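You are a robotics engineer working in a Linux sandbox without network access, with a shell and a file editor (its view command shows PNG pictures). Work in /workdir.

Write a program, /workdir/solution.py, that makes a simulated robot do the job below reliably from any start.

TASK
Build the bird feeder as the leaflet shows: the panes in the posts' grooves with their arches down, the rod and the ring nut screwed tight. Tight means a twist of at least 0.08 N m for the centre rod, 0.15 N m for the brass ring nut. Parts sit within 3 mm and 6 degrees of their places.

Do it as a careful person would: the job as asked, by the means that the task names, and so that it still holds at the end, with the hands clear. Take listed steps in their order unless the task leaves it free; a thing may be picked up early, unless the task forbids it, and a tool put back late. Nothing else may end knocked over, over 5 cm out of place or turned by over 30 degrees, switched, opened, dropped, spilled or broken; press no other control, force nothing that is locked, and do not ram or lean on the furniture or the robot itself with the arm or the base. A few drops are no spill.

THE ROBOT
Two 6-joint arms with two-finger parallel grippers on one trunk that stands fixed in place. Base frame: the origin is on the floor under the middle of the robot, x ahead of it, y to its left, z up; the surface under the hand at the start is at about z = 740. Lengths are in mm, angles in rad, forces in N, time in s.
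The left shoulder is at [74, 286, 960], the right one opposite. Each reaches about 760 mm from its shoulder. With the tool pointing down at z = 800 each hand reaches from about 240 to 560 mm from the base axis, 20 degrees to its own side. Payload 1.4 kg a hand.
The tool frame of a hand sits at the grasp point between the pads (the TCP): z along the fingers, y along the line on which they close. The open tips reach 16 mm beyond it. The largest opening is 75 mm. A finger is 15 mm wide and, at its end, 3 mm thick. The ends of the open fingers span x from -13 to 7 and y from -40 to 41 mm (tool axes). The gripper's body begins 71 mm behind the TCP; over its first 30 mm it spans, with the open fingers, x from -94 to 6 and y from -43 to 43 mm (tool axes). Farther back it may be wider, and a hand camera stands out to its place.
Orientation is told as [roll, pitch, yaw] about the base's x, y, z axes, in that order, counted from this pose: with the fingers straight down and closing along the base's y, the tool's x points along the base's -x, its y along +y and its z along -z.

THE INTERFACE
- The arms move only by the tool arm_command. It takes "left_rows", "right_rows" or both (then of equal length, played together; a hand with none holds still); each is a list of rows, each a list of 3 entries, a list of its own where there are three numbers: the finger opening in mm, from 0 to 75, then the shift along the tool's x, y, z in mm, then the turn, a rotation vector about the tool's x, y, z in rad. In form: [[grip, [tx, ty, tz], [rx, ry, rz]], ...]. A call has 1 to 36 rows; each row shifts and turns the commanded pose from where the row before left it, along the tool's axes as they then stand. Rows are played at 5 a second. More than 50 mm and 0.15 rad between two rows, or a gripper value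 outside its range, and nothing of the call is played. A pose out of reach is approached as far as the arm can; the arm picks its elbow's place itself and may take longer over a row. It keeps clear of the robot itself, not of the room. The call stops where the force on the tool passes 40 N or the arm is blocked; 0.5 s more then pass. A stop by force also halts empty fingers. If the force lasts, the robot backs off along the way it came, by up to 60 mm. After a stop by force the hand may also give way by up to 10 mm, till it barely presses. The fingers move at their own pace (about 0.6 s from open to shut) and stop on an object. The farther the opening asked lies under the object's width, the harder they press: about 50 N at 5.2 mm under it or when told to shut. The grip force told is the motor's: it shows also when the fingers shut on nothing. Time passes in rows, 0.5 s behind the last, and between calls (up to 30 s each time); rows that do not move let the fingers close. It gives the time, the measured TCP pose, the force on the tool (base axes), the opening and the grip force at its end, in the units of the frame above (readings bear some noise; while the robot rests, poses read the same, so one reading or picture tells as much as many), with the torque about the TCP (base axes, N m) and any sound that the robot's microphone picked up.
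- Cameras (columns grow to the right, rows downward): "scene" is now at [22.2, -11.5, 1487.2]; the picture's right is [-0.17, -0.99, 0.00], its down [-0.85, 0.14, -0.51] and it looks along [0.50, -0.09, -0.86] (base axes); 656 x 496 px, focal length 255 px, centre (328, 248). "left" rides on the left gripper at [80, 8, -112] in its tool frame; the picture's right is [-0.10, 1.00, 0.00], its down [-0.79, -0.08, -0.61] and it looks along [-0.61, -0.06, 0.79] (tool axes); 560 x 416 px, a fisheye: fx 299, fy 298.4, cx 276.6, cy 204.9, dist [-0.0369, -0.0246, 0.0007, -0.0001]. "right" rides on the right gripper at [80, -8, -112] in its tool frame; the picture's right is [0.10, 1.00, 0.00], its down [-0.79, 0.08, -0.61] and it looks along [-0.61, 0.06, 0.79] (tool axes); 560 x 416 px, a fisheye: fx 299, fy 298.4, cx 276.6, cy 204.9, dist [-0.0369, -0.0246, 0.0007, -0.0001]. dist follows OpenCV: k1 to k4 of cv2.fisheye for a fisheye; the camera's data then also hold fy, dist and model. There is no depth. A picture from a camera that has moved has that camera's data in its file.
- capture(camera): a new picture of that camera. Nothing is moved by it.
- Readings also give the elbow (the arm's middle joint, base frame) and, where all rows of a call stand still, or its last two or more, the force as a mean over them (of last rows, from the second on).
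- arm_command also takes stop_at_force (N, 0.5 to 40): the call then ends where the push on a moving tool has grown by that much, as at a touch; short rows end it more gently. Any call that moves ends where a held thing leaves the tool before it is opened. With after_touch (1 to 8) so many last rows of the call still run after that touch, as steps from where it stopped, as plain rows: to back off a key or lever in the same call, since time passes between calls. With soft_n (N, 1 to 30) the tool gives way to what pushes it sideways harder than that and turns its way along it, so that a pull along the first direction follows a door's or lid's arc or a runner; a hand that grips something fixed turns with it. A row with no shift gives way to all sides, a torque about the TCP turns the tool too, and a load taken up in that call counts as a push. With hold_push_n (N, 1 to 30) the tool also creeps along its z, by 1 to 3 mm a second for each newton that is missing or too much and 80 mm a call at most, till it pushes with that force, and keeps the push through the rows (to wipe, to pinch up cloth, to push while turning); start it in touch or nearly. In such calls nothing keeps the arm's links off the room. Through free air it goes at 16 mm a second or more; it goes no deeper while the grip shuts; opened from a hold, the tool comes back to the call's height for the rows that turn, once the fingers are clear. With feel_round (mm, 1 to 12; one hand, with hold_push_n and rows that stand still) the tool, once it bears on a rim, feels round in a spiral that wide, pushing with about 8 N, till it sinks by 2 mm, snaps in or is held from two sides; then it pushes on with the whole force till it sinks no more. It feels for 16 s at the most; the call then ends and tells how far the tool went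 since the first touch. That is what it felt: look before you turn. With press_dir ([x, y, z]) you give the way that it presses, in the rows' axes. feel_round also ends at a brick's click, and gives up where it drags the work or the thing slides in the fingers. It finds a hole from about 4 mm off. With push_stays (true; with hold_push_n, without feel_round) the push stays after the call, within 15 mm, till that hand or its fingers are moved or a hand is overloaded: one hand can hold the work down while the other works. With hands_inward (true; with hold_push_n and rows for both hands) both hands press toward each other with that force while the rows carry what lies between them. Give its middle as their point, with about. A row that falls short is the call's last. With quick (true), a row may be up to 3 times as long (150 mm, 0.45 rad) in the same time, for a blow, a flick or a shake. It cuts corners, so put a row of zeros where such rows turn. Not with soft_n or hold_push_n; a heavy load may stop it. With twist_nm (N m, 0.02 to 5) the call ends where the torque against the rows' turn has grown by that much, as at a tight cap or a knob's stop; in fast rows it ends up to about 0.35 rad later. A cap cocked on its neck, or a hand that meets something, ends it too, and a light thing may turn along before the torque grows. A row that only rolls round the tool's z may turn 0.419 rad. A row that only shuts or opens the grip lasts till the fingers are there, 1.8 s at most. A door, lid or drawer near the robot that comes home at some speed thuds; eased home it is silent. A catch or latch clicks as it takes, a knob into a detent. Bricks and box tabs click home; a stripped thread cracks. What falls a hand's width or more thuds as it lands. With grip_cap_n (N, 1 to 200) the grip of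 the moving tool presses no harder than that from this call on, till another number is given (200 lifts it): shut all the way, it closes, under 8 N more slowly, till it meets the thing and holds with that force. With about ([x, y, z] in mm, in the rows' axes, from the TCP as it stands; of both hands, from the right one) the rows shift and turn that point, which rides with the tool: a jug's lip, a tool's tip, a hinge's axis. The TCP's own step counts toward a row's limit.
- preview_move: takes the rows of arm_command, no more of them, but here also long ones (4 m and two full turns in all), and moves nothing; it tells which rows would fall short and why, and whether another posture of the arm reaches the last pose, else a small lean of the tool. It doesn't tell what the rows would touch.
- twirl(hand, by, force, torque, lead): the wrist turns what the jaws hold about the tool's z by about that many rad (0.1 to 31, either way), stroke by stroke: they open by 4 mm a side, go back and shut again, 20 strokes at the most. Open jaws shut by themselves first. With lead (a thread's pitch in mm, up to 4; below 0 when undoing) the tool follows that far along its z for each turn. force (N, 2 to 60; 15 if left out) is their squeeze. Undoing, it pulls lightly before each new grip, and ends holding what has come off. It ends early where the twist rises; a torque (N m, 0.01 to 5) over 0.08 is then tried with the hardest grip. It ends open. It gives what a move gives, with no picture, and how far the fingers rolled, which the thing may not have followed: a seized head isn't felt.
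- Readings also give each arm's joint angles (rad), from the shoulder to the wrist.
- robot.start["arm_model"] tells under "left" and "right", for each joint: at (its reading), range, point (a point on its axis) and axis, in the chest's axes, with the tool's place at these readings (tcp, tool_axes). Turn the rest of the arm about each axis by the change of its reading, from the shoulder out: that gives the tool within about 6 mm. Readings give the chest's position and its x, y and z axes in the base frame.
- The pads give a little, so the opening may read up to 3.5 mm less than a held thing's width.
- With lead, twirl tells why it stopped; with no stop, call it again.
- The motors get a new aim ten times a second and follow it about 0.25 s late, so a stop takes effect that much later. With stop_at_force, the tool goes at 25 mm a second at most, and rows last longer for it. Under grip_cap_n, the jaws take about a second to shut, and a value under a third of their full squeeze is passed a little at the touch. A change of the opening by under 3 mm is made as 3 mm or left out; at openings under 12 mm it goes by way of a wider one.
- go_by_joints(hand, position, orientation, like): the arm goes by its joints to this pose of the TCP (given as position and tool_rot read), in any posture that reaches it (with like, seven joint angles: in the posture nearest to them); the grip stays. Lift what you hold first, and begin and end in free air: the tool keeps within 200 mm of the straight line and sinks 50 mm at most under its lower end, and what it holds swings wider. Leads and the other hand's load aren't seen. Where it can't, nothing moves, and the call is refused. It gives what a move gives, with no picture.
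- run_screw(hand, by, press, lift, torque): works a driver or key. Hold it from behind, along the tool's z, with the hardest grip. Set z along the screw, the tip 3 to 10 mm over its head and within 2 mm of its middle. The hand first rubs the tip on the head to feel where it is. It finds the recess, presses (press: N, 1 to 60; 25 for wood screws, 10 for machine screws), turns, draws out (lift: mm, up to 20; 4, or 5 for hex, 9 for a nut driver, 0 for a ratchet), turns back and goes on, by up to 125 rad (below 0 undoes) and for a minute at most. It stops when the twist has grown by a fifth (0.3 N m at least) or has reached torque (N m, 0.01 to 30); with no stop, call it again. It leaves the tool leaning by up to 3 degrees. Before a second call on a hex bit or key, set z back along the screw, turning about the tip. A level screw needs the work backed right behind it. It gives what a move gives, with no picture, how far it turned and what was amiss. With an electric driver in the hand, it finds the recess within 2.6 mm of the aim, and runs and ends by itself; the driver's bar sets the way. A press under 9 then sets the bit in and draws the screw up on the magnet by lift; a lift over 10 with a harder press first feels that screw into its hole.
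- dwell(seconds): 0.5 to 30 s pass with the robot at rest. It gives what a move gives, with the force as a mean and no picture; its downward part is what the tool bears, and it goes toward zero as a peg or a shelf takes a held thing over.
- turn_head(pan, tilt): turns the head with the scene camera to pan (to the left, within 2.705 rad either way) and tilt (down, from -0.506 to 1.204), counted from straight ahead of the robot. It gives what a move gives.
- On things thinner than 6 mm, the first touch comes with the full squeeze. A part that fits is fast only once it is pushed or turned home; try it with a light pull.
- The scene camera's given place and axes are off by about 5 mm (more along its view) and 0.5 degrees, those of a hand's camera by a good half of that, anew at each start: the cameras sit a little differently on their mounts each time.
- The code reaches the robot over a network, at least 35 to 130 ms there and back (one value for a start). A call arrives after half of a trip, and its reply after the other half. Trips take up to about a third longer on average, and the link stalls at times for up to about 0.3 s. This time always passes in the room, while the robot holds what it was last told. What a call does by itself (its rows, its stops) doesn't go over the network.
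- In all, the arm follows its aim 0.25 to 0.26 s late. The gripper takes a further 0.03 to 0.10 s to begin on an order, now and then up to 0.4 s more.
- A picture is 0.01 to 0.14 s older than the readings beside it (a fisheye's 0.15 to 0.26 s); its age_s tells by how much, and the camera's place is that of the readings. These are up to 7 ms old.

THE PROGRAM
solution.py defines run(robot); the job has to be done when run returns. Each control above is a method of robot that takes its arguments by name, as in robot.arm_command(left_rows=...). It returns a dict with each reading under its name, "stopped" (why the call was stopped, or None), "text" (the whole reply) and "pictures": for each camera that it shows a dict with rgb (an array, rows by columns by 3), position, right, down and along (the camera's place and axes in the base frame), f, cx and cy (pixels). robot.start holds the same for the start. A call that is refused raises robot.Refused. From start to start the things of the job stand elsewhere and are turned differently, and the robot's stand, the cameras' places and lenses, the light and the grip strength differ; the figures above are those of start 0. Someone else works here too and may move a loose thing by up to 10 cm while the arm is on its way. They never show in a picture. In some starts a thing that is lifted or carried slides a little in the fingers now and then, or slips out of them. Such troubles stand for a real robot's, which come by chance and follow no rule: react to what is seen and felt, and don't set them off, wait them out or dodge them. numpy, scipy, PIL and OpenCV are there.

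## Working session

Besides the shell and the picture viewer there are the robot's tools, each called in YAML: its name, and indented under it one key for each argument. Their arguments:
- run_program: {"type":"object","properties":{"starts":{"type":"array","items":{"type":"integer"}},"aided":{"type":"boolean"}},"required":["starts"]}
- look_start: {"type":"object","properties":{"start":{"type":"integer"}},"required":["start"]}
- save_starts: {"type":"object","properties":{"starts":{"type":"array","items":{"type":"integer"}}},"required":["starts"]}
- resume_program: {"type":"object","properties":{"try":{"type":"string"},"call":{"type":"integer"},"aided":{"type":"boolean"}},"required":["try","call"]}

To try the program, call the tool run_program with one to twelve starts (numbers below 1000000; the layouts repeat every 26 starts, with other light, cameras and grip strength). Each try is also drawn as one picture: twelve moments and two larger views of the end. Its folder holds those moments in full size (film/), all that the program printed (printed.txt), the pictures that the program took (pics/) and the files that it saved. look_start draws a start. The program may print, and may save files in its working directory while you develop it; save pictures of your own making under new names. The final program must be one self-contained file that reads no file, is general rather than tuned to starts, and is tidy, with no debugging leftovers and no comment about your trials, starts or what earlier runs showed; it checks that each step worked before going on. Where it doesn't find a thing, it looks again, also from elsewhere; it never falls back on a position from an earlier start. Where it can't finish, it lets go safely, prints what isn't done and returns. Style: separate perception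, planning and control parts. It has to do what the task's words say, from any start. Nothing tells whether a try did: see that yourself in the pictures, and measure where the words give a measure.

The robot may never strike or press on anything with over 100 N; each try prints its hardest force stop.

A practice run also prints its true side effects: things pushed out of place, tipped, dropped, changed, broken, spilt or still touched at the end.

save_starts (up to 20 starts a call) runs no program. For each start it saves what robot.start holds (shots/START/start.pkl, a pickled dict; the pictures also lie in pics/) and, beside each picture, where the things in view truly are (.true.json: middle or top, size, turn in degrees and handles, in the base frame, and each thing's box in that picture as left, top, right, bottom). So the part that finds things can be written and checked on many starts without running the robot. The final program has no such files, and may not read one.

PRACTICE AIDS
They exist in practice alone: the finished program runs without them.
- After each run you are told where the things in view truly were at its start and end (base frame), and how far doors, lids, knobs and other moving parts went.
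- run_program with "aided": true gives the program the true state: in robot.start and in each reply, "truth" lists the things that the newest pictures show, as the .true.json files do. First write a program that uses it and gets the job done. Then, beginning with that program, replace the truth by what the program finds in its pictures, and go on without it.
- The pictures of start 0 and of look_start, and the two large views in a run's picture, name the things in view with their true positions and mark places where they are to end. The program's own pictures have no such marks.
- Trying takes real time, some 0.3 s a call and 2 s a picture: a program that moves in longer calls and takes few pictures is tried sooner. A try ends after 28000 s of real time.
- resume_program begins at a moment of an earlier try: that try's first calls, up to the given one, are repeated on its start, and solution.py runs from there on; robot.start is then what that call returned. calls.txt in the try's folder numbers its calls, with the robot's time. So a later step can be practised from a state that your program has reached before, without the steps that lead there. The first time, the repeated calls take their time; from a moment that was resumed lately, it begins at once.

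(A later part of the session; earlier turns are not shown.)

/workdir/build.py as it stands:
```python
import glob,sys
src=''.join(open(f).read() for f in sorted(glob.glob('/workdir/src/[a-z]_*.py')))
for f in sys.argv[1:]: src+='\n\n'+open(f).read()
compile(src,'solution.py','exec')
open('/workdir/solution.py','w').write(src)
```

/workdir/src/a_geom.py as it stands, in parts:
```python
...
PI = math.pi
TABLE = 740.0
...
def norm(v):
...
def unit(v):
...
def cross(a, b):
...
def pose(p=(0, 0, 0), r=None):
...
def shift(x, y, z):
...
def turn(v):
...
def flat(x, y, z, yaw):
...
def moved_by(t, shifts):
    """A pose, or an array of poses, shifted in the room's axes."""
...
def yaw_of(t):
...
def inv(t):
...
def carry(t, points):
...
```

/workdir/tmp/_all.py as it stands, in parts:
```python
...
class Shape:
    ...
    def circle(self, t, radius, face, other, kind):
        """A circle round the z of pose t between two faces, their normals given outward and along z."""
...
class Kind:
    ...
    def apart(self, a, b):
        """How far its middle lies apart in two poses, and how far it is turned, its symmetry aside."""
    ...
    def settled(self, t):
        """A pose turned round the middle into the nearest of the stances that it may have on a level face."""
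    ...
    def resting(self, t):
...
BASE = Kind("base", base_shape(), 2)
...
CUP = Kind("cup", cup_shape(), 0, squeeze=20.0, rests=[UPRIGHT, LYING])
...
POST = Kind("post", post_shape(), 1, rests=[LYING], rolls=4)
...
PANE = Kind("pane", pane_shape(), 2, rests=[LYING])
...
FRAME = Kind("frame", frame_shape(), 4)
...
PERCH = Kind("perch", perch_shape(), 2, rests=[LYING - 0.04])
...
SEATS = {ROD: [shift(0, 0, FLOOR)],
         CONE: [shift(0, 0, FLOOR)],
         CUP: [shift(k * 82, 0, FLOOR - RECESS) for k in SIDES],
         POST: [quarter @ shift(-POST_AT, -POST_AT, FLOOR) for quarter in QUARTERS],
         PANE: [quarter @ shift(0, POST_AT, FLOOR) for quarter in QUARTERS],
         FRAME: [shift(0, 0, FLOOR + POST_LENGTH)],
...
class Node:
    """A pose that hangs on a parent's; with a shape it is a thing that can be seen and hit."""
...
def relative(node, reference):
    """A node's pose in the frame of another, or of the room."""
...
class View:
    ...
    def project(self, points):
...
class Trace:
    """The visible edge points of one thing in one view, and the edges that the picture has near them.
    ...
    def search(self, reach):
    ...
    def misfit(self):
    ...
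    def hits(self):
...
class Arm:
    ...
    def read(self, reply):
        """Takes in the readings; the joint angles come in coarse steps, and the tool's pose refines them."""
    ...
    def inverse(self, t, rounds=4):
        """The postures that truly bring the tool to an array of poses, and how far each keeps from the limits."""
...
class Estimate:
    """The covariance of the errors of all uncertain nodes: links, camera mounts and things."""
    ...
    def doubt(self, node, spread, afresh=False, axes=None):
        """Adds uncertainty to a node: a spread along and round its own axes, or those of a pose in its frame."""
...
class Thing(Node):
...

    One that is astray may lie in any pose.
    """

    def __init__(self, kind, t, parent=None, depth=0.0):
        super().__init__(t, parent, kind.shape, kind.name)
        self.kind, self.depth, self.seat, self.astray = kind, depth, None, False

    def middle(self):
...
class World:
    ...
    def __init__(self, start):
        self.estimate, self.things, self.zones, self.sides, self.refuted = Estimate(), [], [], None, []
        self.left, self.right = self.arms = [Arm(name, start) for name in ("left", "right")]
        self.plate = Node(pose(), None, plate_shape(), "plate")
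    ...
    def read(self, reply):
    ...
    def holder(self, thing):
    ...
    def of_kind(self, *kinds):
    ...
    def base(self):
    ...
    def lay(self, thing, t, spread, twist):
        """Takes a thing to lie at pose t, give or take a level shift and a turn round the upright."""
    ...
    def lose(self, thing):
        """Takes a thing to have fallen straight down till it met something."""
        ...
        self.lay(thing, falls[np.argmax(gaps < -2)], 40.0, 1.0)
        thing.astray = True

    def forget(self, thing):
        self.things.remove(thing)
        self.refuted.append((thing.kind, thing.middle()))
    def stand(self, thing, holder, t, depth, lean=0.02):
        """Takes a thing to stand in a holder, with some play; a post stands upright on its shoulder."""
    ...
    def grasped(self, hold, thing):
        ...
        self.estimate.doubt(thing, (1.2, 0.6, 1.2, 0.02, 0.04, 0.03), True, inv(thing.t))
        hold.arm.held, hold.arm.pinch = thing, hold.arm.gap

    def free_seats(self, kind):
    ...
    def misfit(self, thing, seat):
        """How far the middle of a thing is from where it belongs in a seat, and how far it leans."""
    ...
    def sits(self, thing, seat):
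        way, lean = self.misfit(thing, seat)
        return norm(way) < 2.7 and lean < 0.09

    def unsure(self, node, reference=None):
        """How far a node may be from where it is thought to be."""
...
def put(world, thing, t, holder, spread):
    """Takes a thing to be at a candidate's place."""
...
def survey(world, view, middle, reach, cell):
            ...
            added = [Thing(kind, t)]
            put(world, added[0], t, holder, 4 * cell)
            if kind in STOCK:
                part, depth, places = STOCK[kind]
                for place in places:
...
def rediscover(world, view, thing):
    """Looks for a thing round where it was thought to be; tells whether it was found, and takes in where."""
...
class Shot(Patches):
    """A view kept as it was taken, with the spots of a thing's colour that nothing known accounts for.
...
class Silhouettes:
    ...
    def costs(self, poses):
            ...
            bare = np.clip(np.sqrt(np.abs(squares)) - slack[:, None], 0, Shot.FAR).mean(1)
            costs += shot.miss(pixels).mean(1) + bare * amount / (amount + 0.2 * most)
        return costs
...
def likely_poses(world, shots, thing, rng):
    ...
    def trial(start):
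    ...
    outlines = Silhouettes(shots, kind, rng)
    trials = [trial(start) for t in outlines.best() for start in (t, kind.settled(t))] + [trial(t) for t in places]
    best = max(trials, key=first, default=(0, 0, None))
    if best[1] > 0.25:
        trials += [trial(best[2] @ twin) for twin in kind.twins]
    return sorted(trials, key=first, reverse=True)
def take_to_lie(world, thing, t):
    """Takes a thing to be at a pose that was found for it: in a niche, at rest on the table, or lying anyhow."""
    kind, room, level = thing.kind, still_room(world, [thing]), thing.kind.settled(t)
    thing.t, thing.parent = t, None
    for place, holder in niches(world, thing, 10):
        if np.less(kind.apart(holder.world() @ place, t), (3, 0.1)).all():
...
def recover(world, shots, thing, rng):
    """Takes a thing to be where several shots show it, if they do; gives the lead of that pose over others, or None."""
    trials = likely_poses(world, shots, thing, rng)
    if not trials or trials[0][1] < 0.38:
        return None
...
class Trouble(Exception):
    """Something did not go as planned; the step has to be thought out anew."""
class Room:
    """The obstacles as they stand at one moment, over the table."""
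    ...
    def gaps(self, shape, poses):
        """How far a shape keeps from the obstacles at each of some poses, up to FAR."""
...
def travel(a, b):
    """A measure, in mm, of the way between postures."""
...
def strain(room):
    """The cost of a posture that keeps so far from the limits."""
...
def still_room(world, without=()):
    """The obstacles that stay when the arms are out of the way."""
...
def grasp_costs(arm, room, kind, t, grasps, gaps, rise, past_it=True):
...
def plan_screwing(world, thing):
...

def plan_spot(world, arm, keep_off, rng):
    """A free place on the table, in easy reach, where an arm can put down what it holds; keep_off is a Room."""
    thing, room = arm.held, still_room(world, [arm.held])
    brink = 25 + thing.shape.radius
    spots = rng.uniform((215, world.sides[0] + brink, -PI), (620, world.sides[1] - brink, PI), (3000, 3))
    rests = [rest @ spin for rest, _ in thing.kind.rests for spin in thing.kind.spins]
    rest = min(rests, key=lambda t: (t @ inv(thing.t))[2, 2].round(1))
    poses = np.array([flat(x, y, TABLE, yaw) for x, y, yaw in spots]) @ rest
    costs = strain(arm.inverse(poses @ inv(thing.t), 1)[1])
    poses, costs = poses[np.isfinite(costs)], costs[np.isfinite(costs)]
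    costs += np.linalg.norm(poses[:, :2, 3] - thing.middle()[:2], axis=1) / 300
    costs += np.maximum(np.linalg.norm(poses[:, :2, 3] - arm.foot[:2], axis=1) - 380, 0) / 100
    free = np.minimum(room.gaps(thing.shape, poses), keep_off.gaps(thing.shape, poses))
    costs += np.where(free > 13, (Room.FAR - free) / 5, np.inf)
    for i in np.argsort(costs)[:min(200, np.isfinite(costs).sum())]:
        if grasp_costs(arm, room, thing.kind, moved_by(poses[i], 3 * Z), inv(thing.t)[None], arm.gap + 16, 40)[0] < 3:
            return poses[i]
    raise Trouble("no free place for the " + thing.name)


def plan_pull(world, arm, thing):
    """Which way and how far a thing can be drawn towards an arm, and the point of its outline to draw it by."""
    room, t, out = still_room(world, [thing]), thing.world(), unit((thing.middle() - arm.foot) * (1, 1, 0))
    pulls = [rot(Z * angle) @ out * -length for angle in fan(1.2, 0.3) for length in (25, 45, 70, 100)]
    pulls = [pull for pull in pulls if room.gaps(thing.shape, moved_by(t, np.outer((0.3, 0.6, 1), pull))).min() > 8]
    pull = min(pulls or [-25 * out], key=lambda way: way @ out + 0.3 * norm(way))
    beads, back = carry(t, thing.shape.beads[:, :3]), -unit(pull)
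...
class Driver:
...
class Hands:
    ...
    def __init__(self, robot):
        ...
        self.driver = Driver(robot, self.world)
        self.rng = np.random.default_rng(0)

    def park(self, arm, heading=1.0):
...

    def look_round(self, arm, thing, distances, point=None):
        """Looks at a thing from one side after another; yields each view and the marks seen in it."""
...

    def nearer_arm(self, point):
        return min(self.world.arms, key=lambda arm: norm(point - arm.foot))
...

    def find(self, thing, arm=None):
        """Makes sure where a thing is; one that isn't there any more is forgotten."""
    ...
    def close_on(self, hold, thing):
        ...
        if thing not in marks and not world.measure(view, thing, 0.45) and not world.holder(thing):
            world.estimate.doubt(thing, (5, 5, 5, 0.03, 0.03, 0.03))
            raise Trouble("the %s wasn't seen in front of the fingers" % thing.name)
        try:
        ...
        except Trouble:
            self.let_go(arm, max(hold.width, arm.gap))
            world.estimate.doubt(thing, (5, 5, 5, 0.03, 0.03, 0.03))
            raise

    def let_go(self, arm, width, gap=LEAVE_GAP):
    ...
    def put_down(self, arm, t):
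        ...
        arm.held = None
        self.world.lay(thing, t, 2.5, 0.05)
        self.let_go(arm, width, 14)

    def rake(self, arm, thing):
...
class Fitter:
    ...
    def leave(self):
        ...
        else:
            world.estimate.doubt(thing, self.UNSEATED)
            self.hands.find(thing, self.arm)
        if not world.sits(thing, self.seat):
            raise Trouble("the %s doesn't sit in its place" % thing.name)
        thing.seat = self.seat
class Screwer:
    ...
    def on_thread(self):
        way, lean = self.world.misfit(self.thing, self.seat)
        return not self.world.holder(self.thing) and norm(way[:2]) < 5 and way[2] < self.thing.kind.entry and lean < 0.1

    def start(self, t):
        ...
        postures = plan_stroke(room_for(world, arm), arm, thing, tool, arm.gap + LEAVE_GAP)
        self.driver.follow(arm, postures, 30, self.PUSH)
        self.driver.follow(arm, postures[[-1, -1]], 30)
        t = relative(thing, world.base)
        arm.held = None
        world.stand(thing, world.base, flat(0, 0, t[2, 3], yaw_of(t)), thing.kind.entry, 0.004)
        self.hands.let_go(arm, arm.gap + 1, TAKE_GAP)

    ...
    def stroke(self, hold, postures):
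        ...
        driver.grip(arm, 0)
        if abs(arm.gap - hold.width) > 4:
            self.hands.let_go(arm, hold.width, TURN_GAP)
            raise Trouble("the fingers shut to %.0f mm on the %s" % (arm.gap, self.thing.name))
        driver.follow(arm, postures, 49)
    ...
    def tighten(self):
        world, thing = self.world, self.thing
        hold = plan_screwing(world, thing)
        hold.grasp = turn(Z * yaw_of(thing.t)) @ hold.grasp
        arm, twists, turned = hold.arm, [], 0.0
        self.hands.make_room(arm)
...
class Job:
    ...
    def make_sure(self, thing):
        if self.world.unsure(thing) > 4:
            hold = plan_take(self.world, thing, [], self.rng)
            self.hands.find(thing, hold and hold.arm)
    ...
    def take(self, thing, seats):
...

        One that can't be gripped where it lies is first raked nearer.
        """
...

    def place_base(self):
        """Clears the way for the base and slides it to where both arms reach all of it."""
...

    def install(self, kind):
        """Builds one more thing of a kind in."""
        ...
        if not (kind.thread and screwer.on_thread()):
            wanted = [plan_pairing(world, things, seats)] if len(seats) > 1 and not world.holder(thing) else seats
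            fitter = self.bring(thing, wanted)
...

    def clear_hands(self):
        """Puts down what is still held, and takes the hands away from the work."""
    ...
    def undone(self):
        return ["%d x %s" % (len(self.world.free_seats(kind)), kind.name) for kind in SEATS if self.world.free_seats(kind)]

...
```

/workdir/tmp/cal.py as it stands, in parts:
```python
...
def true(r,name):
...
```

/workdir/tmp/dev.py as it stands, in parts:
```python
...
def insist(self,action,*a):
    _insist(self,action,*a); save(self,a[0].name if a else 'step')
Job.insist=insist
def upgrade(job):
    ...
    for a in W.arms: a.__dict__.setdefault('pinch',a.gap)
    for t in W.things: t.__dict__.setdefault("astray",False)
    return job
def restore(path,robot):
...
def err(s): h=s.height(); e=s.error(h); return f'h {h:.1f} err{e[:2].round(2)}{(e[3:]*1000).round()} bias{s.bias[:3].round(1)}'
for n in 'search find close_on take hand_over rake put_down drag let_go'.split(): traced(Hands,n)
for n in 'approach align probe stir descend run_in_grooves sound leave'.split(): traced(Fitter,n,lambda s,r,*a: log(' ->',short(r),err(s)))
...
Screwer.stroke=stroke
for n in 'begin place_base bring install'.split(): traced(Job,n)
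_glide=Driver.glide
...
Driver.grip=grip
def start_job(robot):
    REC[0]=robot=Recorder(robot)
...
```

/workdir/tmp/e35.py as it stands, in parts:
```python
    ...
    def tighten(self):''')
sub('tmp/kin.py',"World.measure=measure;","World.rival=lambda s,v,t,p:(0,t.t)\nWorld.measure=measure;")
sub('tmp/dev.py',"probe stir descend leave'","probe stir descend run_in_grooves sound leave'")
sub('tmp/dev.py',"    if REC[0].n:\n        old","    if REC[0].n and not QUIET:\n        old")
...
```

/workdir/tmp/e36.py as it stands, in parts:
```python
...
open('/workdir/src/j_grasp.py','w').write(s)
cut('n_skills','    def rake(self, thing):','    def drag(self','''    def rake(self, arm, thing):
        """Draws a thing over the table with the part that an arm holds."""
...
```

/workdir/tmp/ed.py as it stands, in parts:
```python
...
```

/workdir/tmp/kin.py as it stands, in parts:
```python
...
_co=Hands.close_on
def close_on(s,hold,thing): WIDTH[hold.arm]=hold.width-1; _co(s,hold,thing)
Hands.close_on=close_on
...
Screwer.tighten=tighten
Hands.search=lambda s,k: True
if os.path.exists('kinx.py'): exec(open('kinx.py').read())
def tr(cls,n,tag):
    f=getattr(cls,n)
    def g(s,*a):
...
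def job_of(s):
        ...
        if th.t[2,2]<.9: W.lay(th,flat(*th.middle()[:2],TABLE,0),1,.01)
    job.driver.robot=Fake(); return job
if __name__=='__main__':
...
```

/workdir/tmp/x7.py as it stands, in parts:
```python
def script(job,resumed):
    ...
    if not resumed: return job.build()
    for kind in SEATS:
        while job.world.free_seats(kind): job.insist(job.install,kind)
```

```bash
cd /workdir/tmp; cat > e2.py <<'EOF'
from ed import *
sub('h_lost','''    trials = [trial(start) for t in outlines.best() for start in (t, kind.settled(t))] + [trial(t) for t in places]
    best = max(trials, key=first, default=(0, 0, None))
''','''    trials = [trial(start) for t in outlines.best() for start in (t, kind.settled(t))]
    trials += [trial(t) for t in [thing.world()] + places]
    best = max(trials, key=first)
''')
sub('h_lost','if not trials or trials[0][1] < 0.38:','if trials[0][1] < 0.38:')
sub('h_lost','''bare * amount / (amount + 0.2 * most)''','''bare * amount / (amount + 0.2 * most + 1e-9)''')
sub('h_lost','''    thing.t, thing.parent = t, None
    for place''','''    thing.t, thing.parent, thing.astray = t, None, False
    for place''')
# world
sub('f_world','''    One that is astray may lie in any pose.
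''','''    One that is astray may lie in any pose; one that is started has been turned onto its thread.
''')
sub('f_world','self.kind, self.depth, self.seat, self.astray = kind, depth, None, False','self.kind, self.depth, self.seat, self.astray, self.started = kind, depth, None, False, False')
sub('f_world','''        way, lean = self.misfit(thing, seat)
        return norm(way) < 2.7 and lean < 0.09
''','''        way, lean = self.misfit(thing, seat)
        return norm(way) < 2.7 and lean < 0.09 and thing.kind.apart(self.base.world() @ seat, thing.world())[1] < 0.3
''')
sub('f_world','''        thing.astray = True

''','''        thing.astray = True
        self.knocks.append(thing.middle())

''')
sub('f_world','''self.estimate, self.things, self.zones, self.sides, self.refuted = Estimate(), [], [], None, []
''','''self.estimate, self.things, self.zones, self.sides = Estimate(), [], [], None
        self.refuted, self.knocks = [], []
''')
sub('g_find','''            put(world, added[0], t, holder, 4 * cell)
''','''            put(world, added[0], t, holder, 4 * cell)
            added[0].astray = kind in SEATS and any(kind is other for other, _ in world.refuted)
''')
# skills
cut('n_skills','    def look_round(','    def nearer_arm','''    def look_round(self, arm, thing, distances, steep=False):
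        """Looks at a thing from one side after another; yields each view and the marks seen in it."""
        sights = []

        def wish(postures, sight):
            return travel(postures, arm.q) / 1500 + 0.5 * sight[:, 2] + 4 * steep * np.maximum(sight[:, 2] + 0.65, 0) + sum(
                2 * np.exp(-2 * ((sight - before) ** 2).sum(1)) for before in sights)

        self.make_room(arm)
        for distance in distances:
            aim = thing.middle()
            view, marks = self.look_at(arm, aim, distance, [thing, thing.parent], wish)
            sights.append(unit(aim - view.eye()))
            yield view, marks

''')
cut('n_skills','    def find(','    def close_on','''    def track_down(self, thing):
        """Looks for a thing that may lie anyhow from more and more sides, till its pose is plain; tells if it was found."""
        world, shots, lead = self.world, [], None
        for distances in ((290, 250), (210, 170, 140), (120, 120, 120)):
            with contextlib.suppress(Trouble):
                distances = np.add(distances, 0.7 * thing.shape.radius)
                for view, _ in self.look_round(self.nearer_arm(thing.middle()), thing, distances, True):
                    shots.append(Shot(world, view, thing))
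            lead = recover(world, shots, thing, self.rng) if shots else None
            if len(shots) > 3 and lead is not None and lead > 20:
                break
        return lead is not None

    def find(self, thing, arm=None):
        """Makes sure where a thing is; one that isn't there any more is forgotten."""
        world, size = self.world, thing.shape.radius
        arm = arm or self.nearer_arm(thing.middle())
        for view, marks in self.look_round(arm, thing, () if thing.astray else (160 + size, 220 + size, 260 + size)):
            if thing in marks or (thing.parent and world.measure(view, thing)) or rediscover(world, view, thing):
                return
        if thing.kind is not BASE:
            if self.track_down(thing):
                return
            world.forget(thing)
        raise Trouble("the %s isn't where it was" % thing.name)

    def inspect(self, things):
        """Looks at the feeder from all round, and gives those of some things that didn't show in their places."""
        shares = {thing: [] for thing in things}
        for arm in self.world.arms:
            with contextlib.suppress(Trouble):
                for view, _ in self.look_round(arm, self.world.base, (290, 290, 290)):
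                    for thing in things:
                        seen = self.world.try_fit(view, thing)
                        shares[thing] += [seen.share * (seen.surprise < 40)] * (seen.count > 25)
        return [thing for thing in things if max(shares[thing], default=1) < 0.5]

''')
sub('n_skills','''            world.estimate.doubt(thing, (5, 5, 5, 0.03, 0.03, 0.03))
            raise Trouble("the %s wasn't seen''','''            self.distrust(thing)
            raise Trouble("the %s wasn't seen''')
sub('n_skills','''            self.let_go(arm, max(hold.width, arm.gap))
            world.estimate.doubt(thing, (5, 5, 5, 0.03, 0.03, 0.03))
            raise
''','''            self.distrust(thing)
            self.let_go(arm, max(hold.width, arm.gap))
            raise

    def distrust(self, thing):
        """Takes in that a thing was missed; a part that is missed again and again may lie anyhow."""
        self.world.estimate.doubt(thing, (5, 5, 5, 0.03, 0.03, 0.03))
        self.misses[thing] += 1
        thing.astray |= thing.kind in SEATS and self.misses[thing] > 1 and not self.world.holder(thing)
''')
sub('n_skills','''        self.rng = np.random.default_rng(0)
''','''        self.rng, self.misses = np.random.default_rng(0), collections.Counter()
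''')
sub('n_skills','''        self.world.lay(thing, t, 2.5, 0.05)
''','''        self.world.lay(thing, t, 2.5, 0.05)
        thing.astray = thing.kind.apart(t, thing.kind.settled(t))[1] > 0.1
''')
# spot
cut('j_grasp','def plan_spot(','def plan_pull','''def plan_spot(world, arm, keep_off, rng):
    """A free place on the table, in easy reach, where an arm can put down what it holds; keep_off is a Room.

    Where the hand can't get so low, the thing is set down on its edge, to tip over from there.
    """
    thing, room = arm.held, still_room(world, [arm.held])
    brink, grasp = 25 + thing.shape.radius, inv(thing.t)
    spots = rng.uniform((215, world.sides[0] + brink, -PI), (620, world.sides[1] - brink, PI), (3000, 3))
    spots = np.array([flat(x, y, TABLE, yaw) for x, y, yaw in spots])
    rests = [rest @ spin for rest, _ in thing.kind.rests for spin in thing.kind.spins]
    rest = min(rests, key=lambda t: (t @ grasp)[2, 2].round(1))
    for tip in np.arange(0, 1.6, 0.25):
        poses = spots @ thing.kind.resting(turn(tip * unit(cross((rest @ grasp)[:3, 2], -Z))) @ rest)
        costs = strain(arm.inverse(poses @ grasp, 1)[1])
        poses, costs = poses[np.isfinite(costs)], costs[np.isfinite(costs)]
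        costs += np.linalg.norm(poses[:, :2, 3] - thing.middle()[:2], axis=1) / 300
        costs += np.maximum(np.linalg.norm(poses[:, :2, 3] - arm.foot[:2], axis=1) - 380, 0) / 100
        free = np.minimum(room.gaps(thing.shape, poses), keep_off.gaps(thing.shape, poses))
        costs += np.where(free > 13, (Room.FAR - free) / 5, np.inf)
        for i in np.argsort(costs)[:min(100, np.isfinite(costs).sum())]:
            if grasp_costs(arm, room, thing.kind, moved_by(poses[i], 3 * Z), grasp[None], arm.gap + 16, 40)[0] < 3:
                return poses[i]
    raise Trouble("no free place for the " + thing.name)


''')
# screwer
sub('o_fit','''        return not self.world.holder(self.thing) and norm(way[:2]) < 5 and way[2] < self.thing.kind.entry and lean < 0.1
''','''        return self.thing.started and norm(way[:2]) < 5 and lean < 0.1

    def mount(self):
        """Takes the thing to stand on its thread, as high and as turned as it is thought to be."""
        t = relative(self.thing, self.world.base)
        self.world.stand(self.thing, self.world.base, flat(0, 0, t[2, 3], yaw_of(t)), self.thing.kind.entry, 0.004)
''')
sub('o_fit','''        self.driver.follow(arm, postures, 30, self.PUSH)
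        self.driver.follow(arm, postures[[-1, -1]], 30)
        t = relative(thing, world.base)
        arm.held = None
        world.stand(thing, world.base, flat(0, 0, t[2, 3], yaw_of(t)), thing.kind.entry, 0.004)
''','''        thing.started = True
        with contextlib.suppress(Trouble):
            self.driver.follow(arm, postures, 30, self.PUSH)
            self.driver.follow(arm, postures[[-1, -1]], 30)
        self.mount()
        arm.held = None
''')
sub('o_fit','''        world, thing = self.world, self.thing
        hold = plan_screwing(world, thing)
''','''        world, thing = self.world, self.thing
        self.mount()
        hold = plan_screwing(world, thing)
''')
sub('o_fit','''        if abs(arm.gap - hold.width) > 4:
''','''        if abs(arm.gap - hold.width) > 4:
            self.hands.distrust(self.thing)
''')
sub('f_world','''        hold.arm.held, hold.arm.pinch = thing, hold.arm.gap
''','''        hold.arm.held, hold.arm.pinch, thing.started = thing, hold.arm.gap, False
''')
sub('o_fit','''            world.estimate.doubt(thing, self.UNSEATED)
            self.hands.find(thing, self.arm)
''','''            world.estimate.doubt(thing, self.UNSEATED)
            thing.astray = True
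            self.hands.find(thing, self.arm)
''')
# job
sub('p_job','''        if self.world.unsure(thing) > 4:
''','''        if thing.astray:
            self.hands.find(thing)
        elif self.world.unsure(thing) > 4:
''')
cut('p_job','    def install(','            wanted = [plan_pairing','''    def review(self):
        """Sees whether the parts that only stand or lie in their places are still there; others are loose again."""
        world = self.world
        kinds = (CUP, PERCH) + (POST, PANE) * len(world.free_seats(FRAME))
        for thing in self.hands.inspect([thing for thing in world.of_kind(*kinds) if thing.seat is not None]):
            if self.hands.track_down(thing) and not world.sits(thing, thing.seat):
                print("A %s has been knocked out of its place." % thing.name)
                thing.seat = None

    def settle(self):
        """Finds what has gone astray. What fell into a seat may stay there; what fell near the feeder may have hit it."""
        world = self.world
        for thing in [thing for thing in world.things if thing.astray]:
            self.hands.find(thing)
            if not thing.kind.thread:
                thing.seat = next((seat for seat in world.free_seats(thing.kind) if world.sits(thing, seat)), None)
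        if any(norm((knock - world.base.middle())[:2]) < 220 for knock in world.knocks):
            self.review()
        world.knocks.clear()

    def due(self):
        """The kinds that are still to be built in, in the leaflet's order."""
        return [kind for kind in SEATS if self.world.free_seats(kind)]

    def advance(self):
        self.settle()
        if self.due():
            self.install(self.due()[0])

    def install(self, kind):
        """Builds one more thing of a kind in."""
        world = self.world
        things, seats = self.loose(kind), world.free_seats(kind)
        thing, screwer = things[0], Screwer(self.hands, things[0])
        if not (kind.thread and screwer.on_thread()):
''')
cut('p_job','''        for kind in SEATS:
            while''','    def clear_hands','''        for _ in range(2 * sum(map(len, SEATS.values()))):
            if self.due():
                self.insist(self.advance)
        if self.due():
            raise Trouble("the parts don't stay in their places")

''')
sub('p_job','''kind.name) for kind in SEATS if self.world.free_seats(kind)]''','''kind.name) for kind in self.due()]''')
sub('tmp/dev.py','''_insist(self,action,*a); save(self,a[0].name if a else 'step')''','''n=sum(t.seat is not None for t in self.world.things); k=self.due()[:1] if action.__name__=='advance' else a
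    _insist(self,action,*a); save(self,k[0].name if k else 'step')''')
sub('tmp/dev.py','''    for t in W.things: t.__dict__.setdefault("astray",False)
''','''    for t in W.things: t.__dict__.setdefault("astray",False); t.__dict__.setdefault("started",False)
    W.__dict__.setdefault('knocks',[]); job.hands.__dict__.setdefault('misses',collections.Counter())
''')
sub('tmp/dev.py',"for n in 'search find close_on","for n in 'search find track_down inspect close_on")
sub('tmp/dev.py',"'begin place_base bring install'","'begin place_base bring install review'")
sub('tmp/dev.py',"def start_job(robot):",'''_likely=likely_poses
def likely_poses(world,shots,thing,rng):
    tr=_likely(world,shots,thing,rng); m,sh,t=tr[0]; r=REC[0]
    lead=m-max([o for o,_,e in tr if np.greater(thing.kind.apart(t,e),(6,.3)).any()],default=0)
    log(' LIKELY',thing.name,len(shots),'shots share %.2f merit %.0f lead %.0f'%(sh,m,lead),carry(t,thing.shape.middle).round(),t[2,:3].round(2))
    ims=[]
    for s in shots:
        im=s.view.rgb[...,::-1].astype(np.uint8); im=cv2.resize(im,None,fx=1.4,fy=1.4,interpolation=cv2.INTER_CUBIC)
        d=Node(t,None,thing.shape); x=Trace(s.view,d,s.blinds+[d]); x.search(2)
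        for u,o in zip(x.pixels,x.hits()): cv2.circle(im,tuple(np.rint(((u+.5)*1.4-.5)*16).astype(int)),12,(0,255,0) if o else (0,0,255),-1,cv2.LINE_AA,4)
        c=(np.clip(np.rint(s.view.project(carry(t,thing.shape.middle))-130).astype(int),0,s.view.size-260)*1.4).astype(int)
        ims.append(im[c[1]:c[1]+363,c[0]:c[0]+363][::-1,::-1])
    ims+=[ims[0]*0]*(-len(ims)%4); cv2.imwrite(f'dv/lost{r.n:04d}.jpg',np.vstack([np.hstack(ims[i:i+4]) for i in range(0,len(ims),4)]))
    return tr
def start_job(robot):''')
sub('tmp/x7.py','''    for kind in SEATS:
        while job.world.free_seats(kind): job.insist(job.install,kind)''','''    while job.due(): job.insist(job.advance)''')
sub('tmp/kin.py','''    job.driver.robot=Fake(); return job''','''    for t in W.things: t.__dict__.setdefault("astray",False); t.__dict__.setdefault("started",False); t.shape=t.kind.shape
    W.__dict__.setdefault('knocks',[]); job.hands.__dict__.setdefault('misses',collections.Counter())
    job.driver.robot=Fake(); return job''')
sub('tmp/kin.py','''Hands.search=lambda s,k: True''','''Hands.search=lambda s,k: True
def td(s,t):
    p=t.kind.settled(t.world()); take_to_lie(s.world,t,shift(0,0,TABLE)@t.kind.resting(p)); measure(s.world,None,t); return True
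Hands.track_down=td''')
EOF
python3 e2.py && cd .. && python3 build.py && grep -n "def unit" -A4 src/a_geom.py; cd tmp; (OMP_NUM_THREADS=1 python3 kin.py 1 2 3 > /tmp/k1.txt 2>&1 &) ; OMP_NUM_THREADS=1 python3 kin.py 7 14 4 > /tmp/k2.txt 2>&1; cat /tmp/k1.txt /tmp/k2.txt
```

```text
41:def unit(v):
42-    v = np.asarray(v, float)
43-    return v / (np.linalg.norm(v, axis=-1, keepdims=True) + 1e-12)
44-
45-
1 OK   percRv drag site[322. 105.  -0.] rodR coneR cupL cupL postR> postR(blind) postR postR paneR paneR paneR paneR framL percR percR> percL>(blind) percL>(blind) roofL washL nutL | sim 982 cpu 80
2 OK   framLv percRv percLv cupLv drag site[336.   0.  90.] rodR coneR cupR cupL postR postR postR postR paneR paneR paneR paneR framR percR>(blind) percR percL percR> roofL washL nutL> | sim 1051 cpu 73
3 OK   framLv cupLv drag site[322.  -0.  -0.] rodR coneR cupL(blind) cupL postR postR postR postR paneR paneR paneR paneR framL percR> percR rakev percL> percR> percR roofL washL nutL> | sim 1058 cpu 99
7 OK   framLv percRv drag site[336.  25.  90.] rodR coneR cupR cupL postR postR postR postR paneR paneR paneR paneR framR percR percR>(blind) percR>(blind) percR> roofL washL nutL> | sim 1007 cpu 95
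14 FAIL ['cup', 'nut']  framLv cupLv drag site[336.  80.  90.] rodR coneR cupL postR postR postR postR> paneR paneR paneR paneR framR percR>(blind) percR> percR [the perch is out of reach@bring/take/plan_stick] [the perch is out of reach@bring/take/plan_stick] | sim 770 cpu 61
4 OK   framLv percRv drag site[336.   0.  90.] rodR coneR cupL cupR postR postR postR postR paneR paneR paneR paneR framL percR> percR percR> percR> roofL washL nutL> | sim 1016 cpu 105
```

View /tmp/kin14.png

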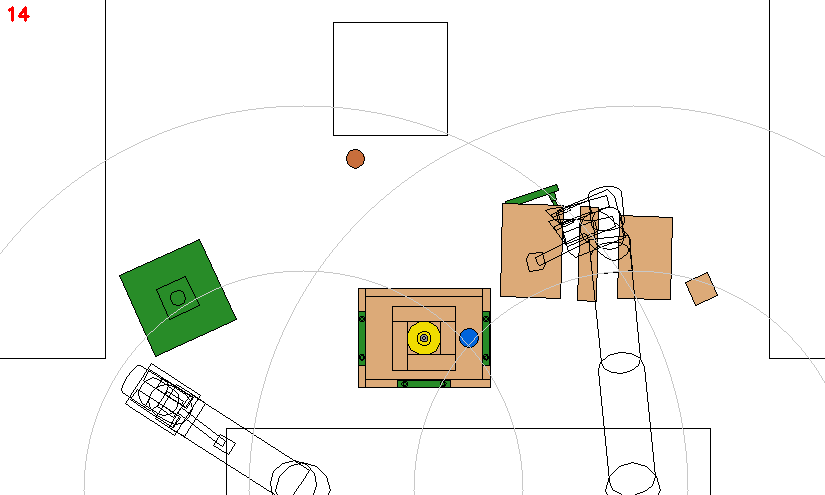

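```bash
cd /workdir; python3 -c "
import json
for t in json.load(open('shots/14/pics/000_scene.true.json'))['things']: print(t['name'],t['centre'],t.get('size'),t.get('yaw'))"; grep CHECK runs/026_start14/dev.txt | head -5; tail -25 runs/026_start14/dev.txt | cut -c1-150 | head -12
```

```text
feeder base [502.0, 91.0, 759.0] [240.0, 180.0, 39.0] -91.0
seed cone [351.0, -448.0, 759.0] [62.0, 62.0, 38.0] -67.0
grooved post [416.0, -216.0, 806.0] [16.0, 16.0, 120.0] 90.0
feeder pane [414.0, -314.0, 793.0] [80.0, 3.0, 98.0] -90.0
green perch [737.0, -221.0, 745.0] [100.0, 12.0, 37.0] -76.0
grooved post [462.0, -216.0, 806.0] [16.0, 16.0, 120.0] 90.0
feeder pane [454.0, -314.0, 793.0] [80.0, 3.0, 98.0] -90.0
green perch [683.0, -365.0, 745.0] [100.0, 12.0, 37.0] 99.0
grooved post [508.0, -216.0, 806.0] [16.0, 16.0, 120.0] 90.0
feeder pane [494.0, -314.0, 793.0] [80.0, 3.0, 98.0] -90.0
green perch [563.0, -110.0, 762.0] [100.0, 12.0, 37.0] -68.0
grooved post [554.0, -216.0, 806.0] [16.0, 16.0, 120.0] 90.0
feeder pane [534.0, -314.0, 793.0] [80.0, 3.0, 98.0] -90.0
green perch [219.0, -343.0, 745.0] [100.0, 12.0, 37.0] 135.0
top frame [276.0, 286.0, 746.0] [116.0, 116.0, 12.0] 119.0
blue water cup [315.0, 99.0, 757.0] [36.0, 36.0, 34.0] 122.0
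  21   60.3  CHECKPOINT step
  56  124.1  CHECKPOINT step
 158  383.0  CHECKPOINT rod
 191  442.7  CHECKPOINT cone
 215  493.8  CHECKPOINT cup
    ~~~~~~~~~~~~~~~~^^
  File "solution.py", line 2827, in empty_hands
    self.hands.put_down(arm, plan_spot(self.world, arm, swept_room(self.world.base.t[None]), self.rng))
                             ~~~~~~~~~^^^^^^^^^^^^^^^^^^^^^^^^^^^^^^^^^^^^^^^^^^^^^^^^^^^^^^^^^^^^^^^^
  File "solution.py", line 2035, in plan_spot
    raise Trouble("no free place for the " + thing.name)
<run_path>.Trouble: no free place for the post

 339  705.6  CHECKPOINT failed
 339  705.6  Traceback (most recent call last):
  File "solution.py", line 3085, in run
    try: _insist(job,job.clear_hands)
```

```bash
cd /workdir/tmp; cat > e3.py <<'EOF'
from ed import *
cut('p_job','''        One that can't be gripped where it lies''','    def place_base','''        One that can't be gripped where it lies is first raked nearer, unless it turns out to lean on something.
        """
        for count in range(5):
            self.make_sure(thing)
            self.empty_hands()
            hold = plan_take(self.world, thing, seats, self.rng)
            if hold:
                self.hands.take(hold, thing)
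                return hold.arm
            if count == 0 and still_room(self.world, [thing]).gaps(thing.shape, thing.world()[None])[0] < 5:
                thing.astray = True
                continue
            self.make_sure(plan_stick(self.world, thing, self.rng)[0])
            stick, hold = plan_stick(self.world, thing, self.rng)
            self.hands.take(hold, stick)
            self.hands.rake(hold.arm, thing)
        raise Trouble("the %s is out of reach" % thing.name)

''')
EOF
python3 e3.py
cat > x9.py <<'EOF'
# whole job with injected drops
DROP={'left':None,'done':set(),'rng':None,'p':{}}
_take=Hands.take
def take(self,hold,thing):
    _take(self,hold,thing); rng=DROP['rng']; DROP['left']=None
    if id(thing) not in DROP['done'] and rng.random()<DROP['p'].get(thing.name,.3) and thing.kind in DROP['job'].due()[:1]:
        DROP['left']=int(rng.integers(3,22) if rng.random()<.75 else rng.integers(22,70))
    if thing.kind in DROP['job'].due()[:1]: DROP['done'].add(id(thing))
Hands.take=take
_play=Driver.play
def play(self,arm,postures,**o):
    if not arm.held or DROP['left'] is None or o: return _play(self,arm,postures,**o)
    k=DROP['left']
    if len(postures)<=k: DROP['left']-=len(postures); return _play(self,arm,postures,**o)
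    DROP['left']=None; th=arm.held; rows=self._rows(arm,postures[:k+3])[:36]
    for _,r in rows[max(len(rows)-3,0):]: r[0]=min(arm.gap+14,75)
    self.reply=self.robot.arm_command(**{arm.name+'_rows':[r for _,r in rows]}); self.world.read(self.reply); self.aims[arm]=arm.q.copy(); self.grips[arm]=rows[-1][1][0]
    if arm.held: self.world.lose(th)
    log('DROP',th.name,th.middle().round()); raise Trouble('injected drop')
Driver.play=play
def script(job,resumed):
    Job.TRIES=5; DROP['job']=job
    if not resumed: job.insist(job.begin)
    DROP['rng']=np.random.default_rng(int(job.world.base.t[0,3]*1000)%100000); DROP['p']={'rod':.15,'cone':.2,'cup':.25}
    if not resumed: job.insist(job.place_base)
    while job.due(): job.insist(job.advance)
EOF
cd ..; python3 build.py tmp/rec.py tmp/dev.py tmp/x9.py
```

```text
(no output)
```

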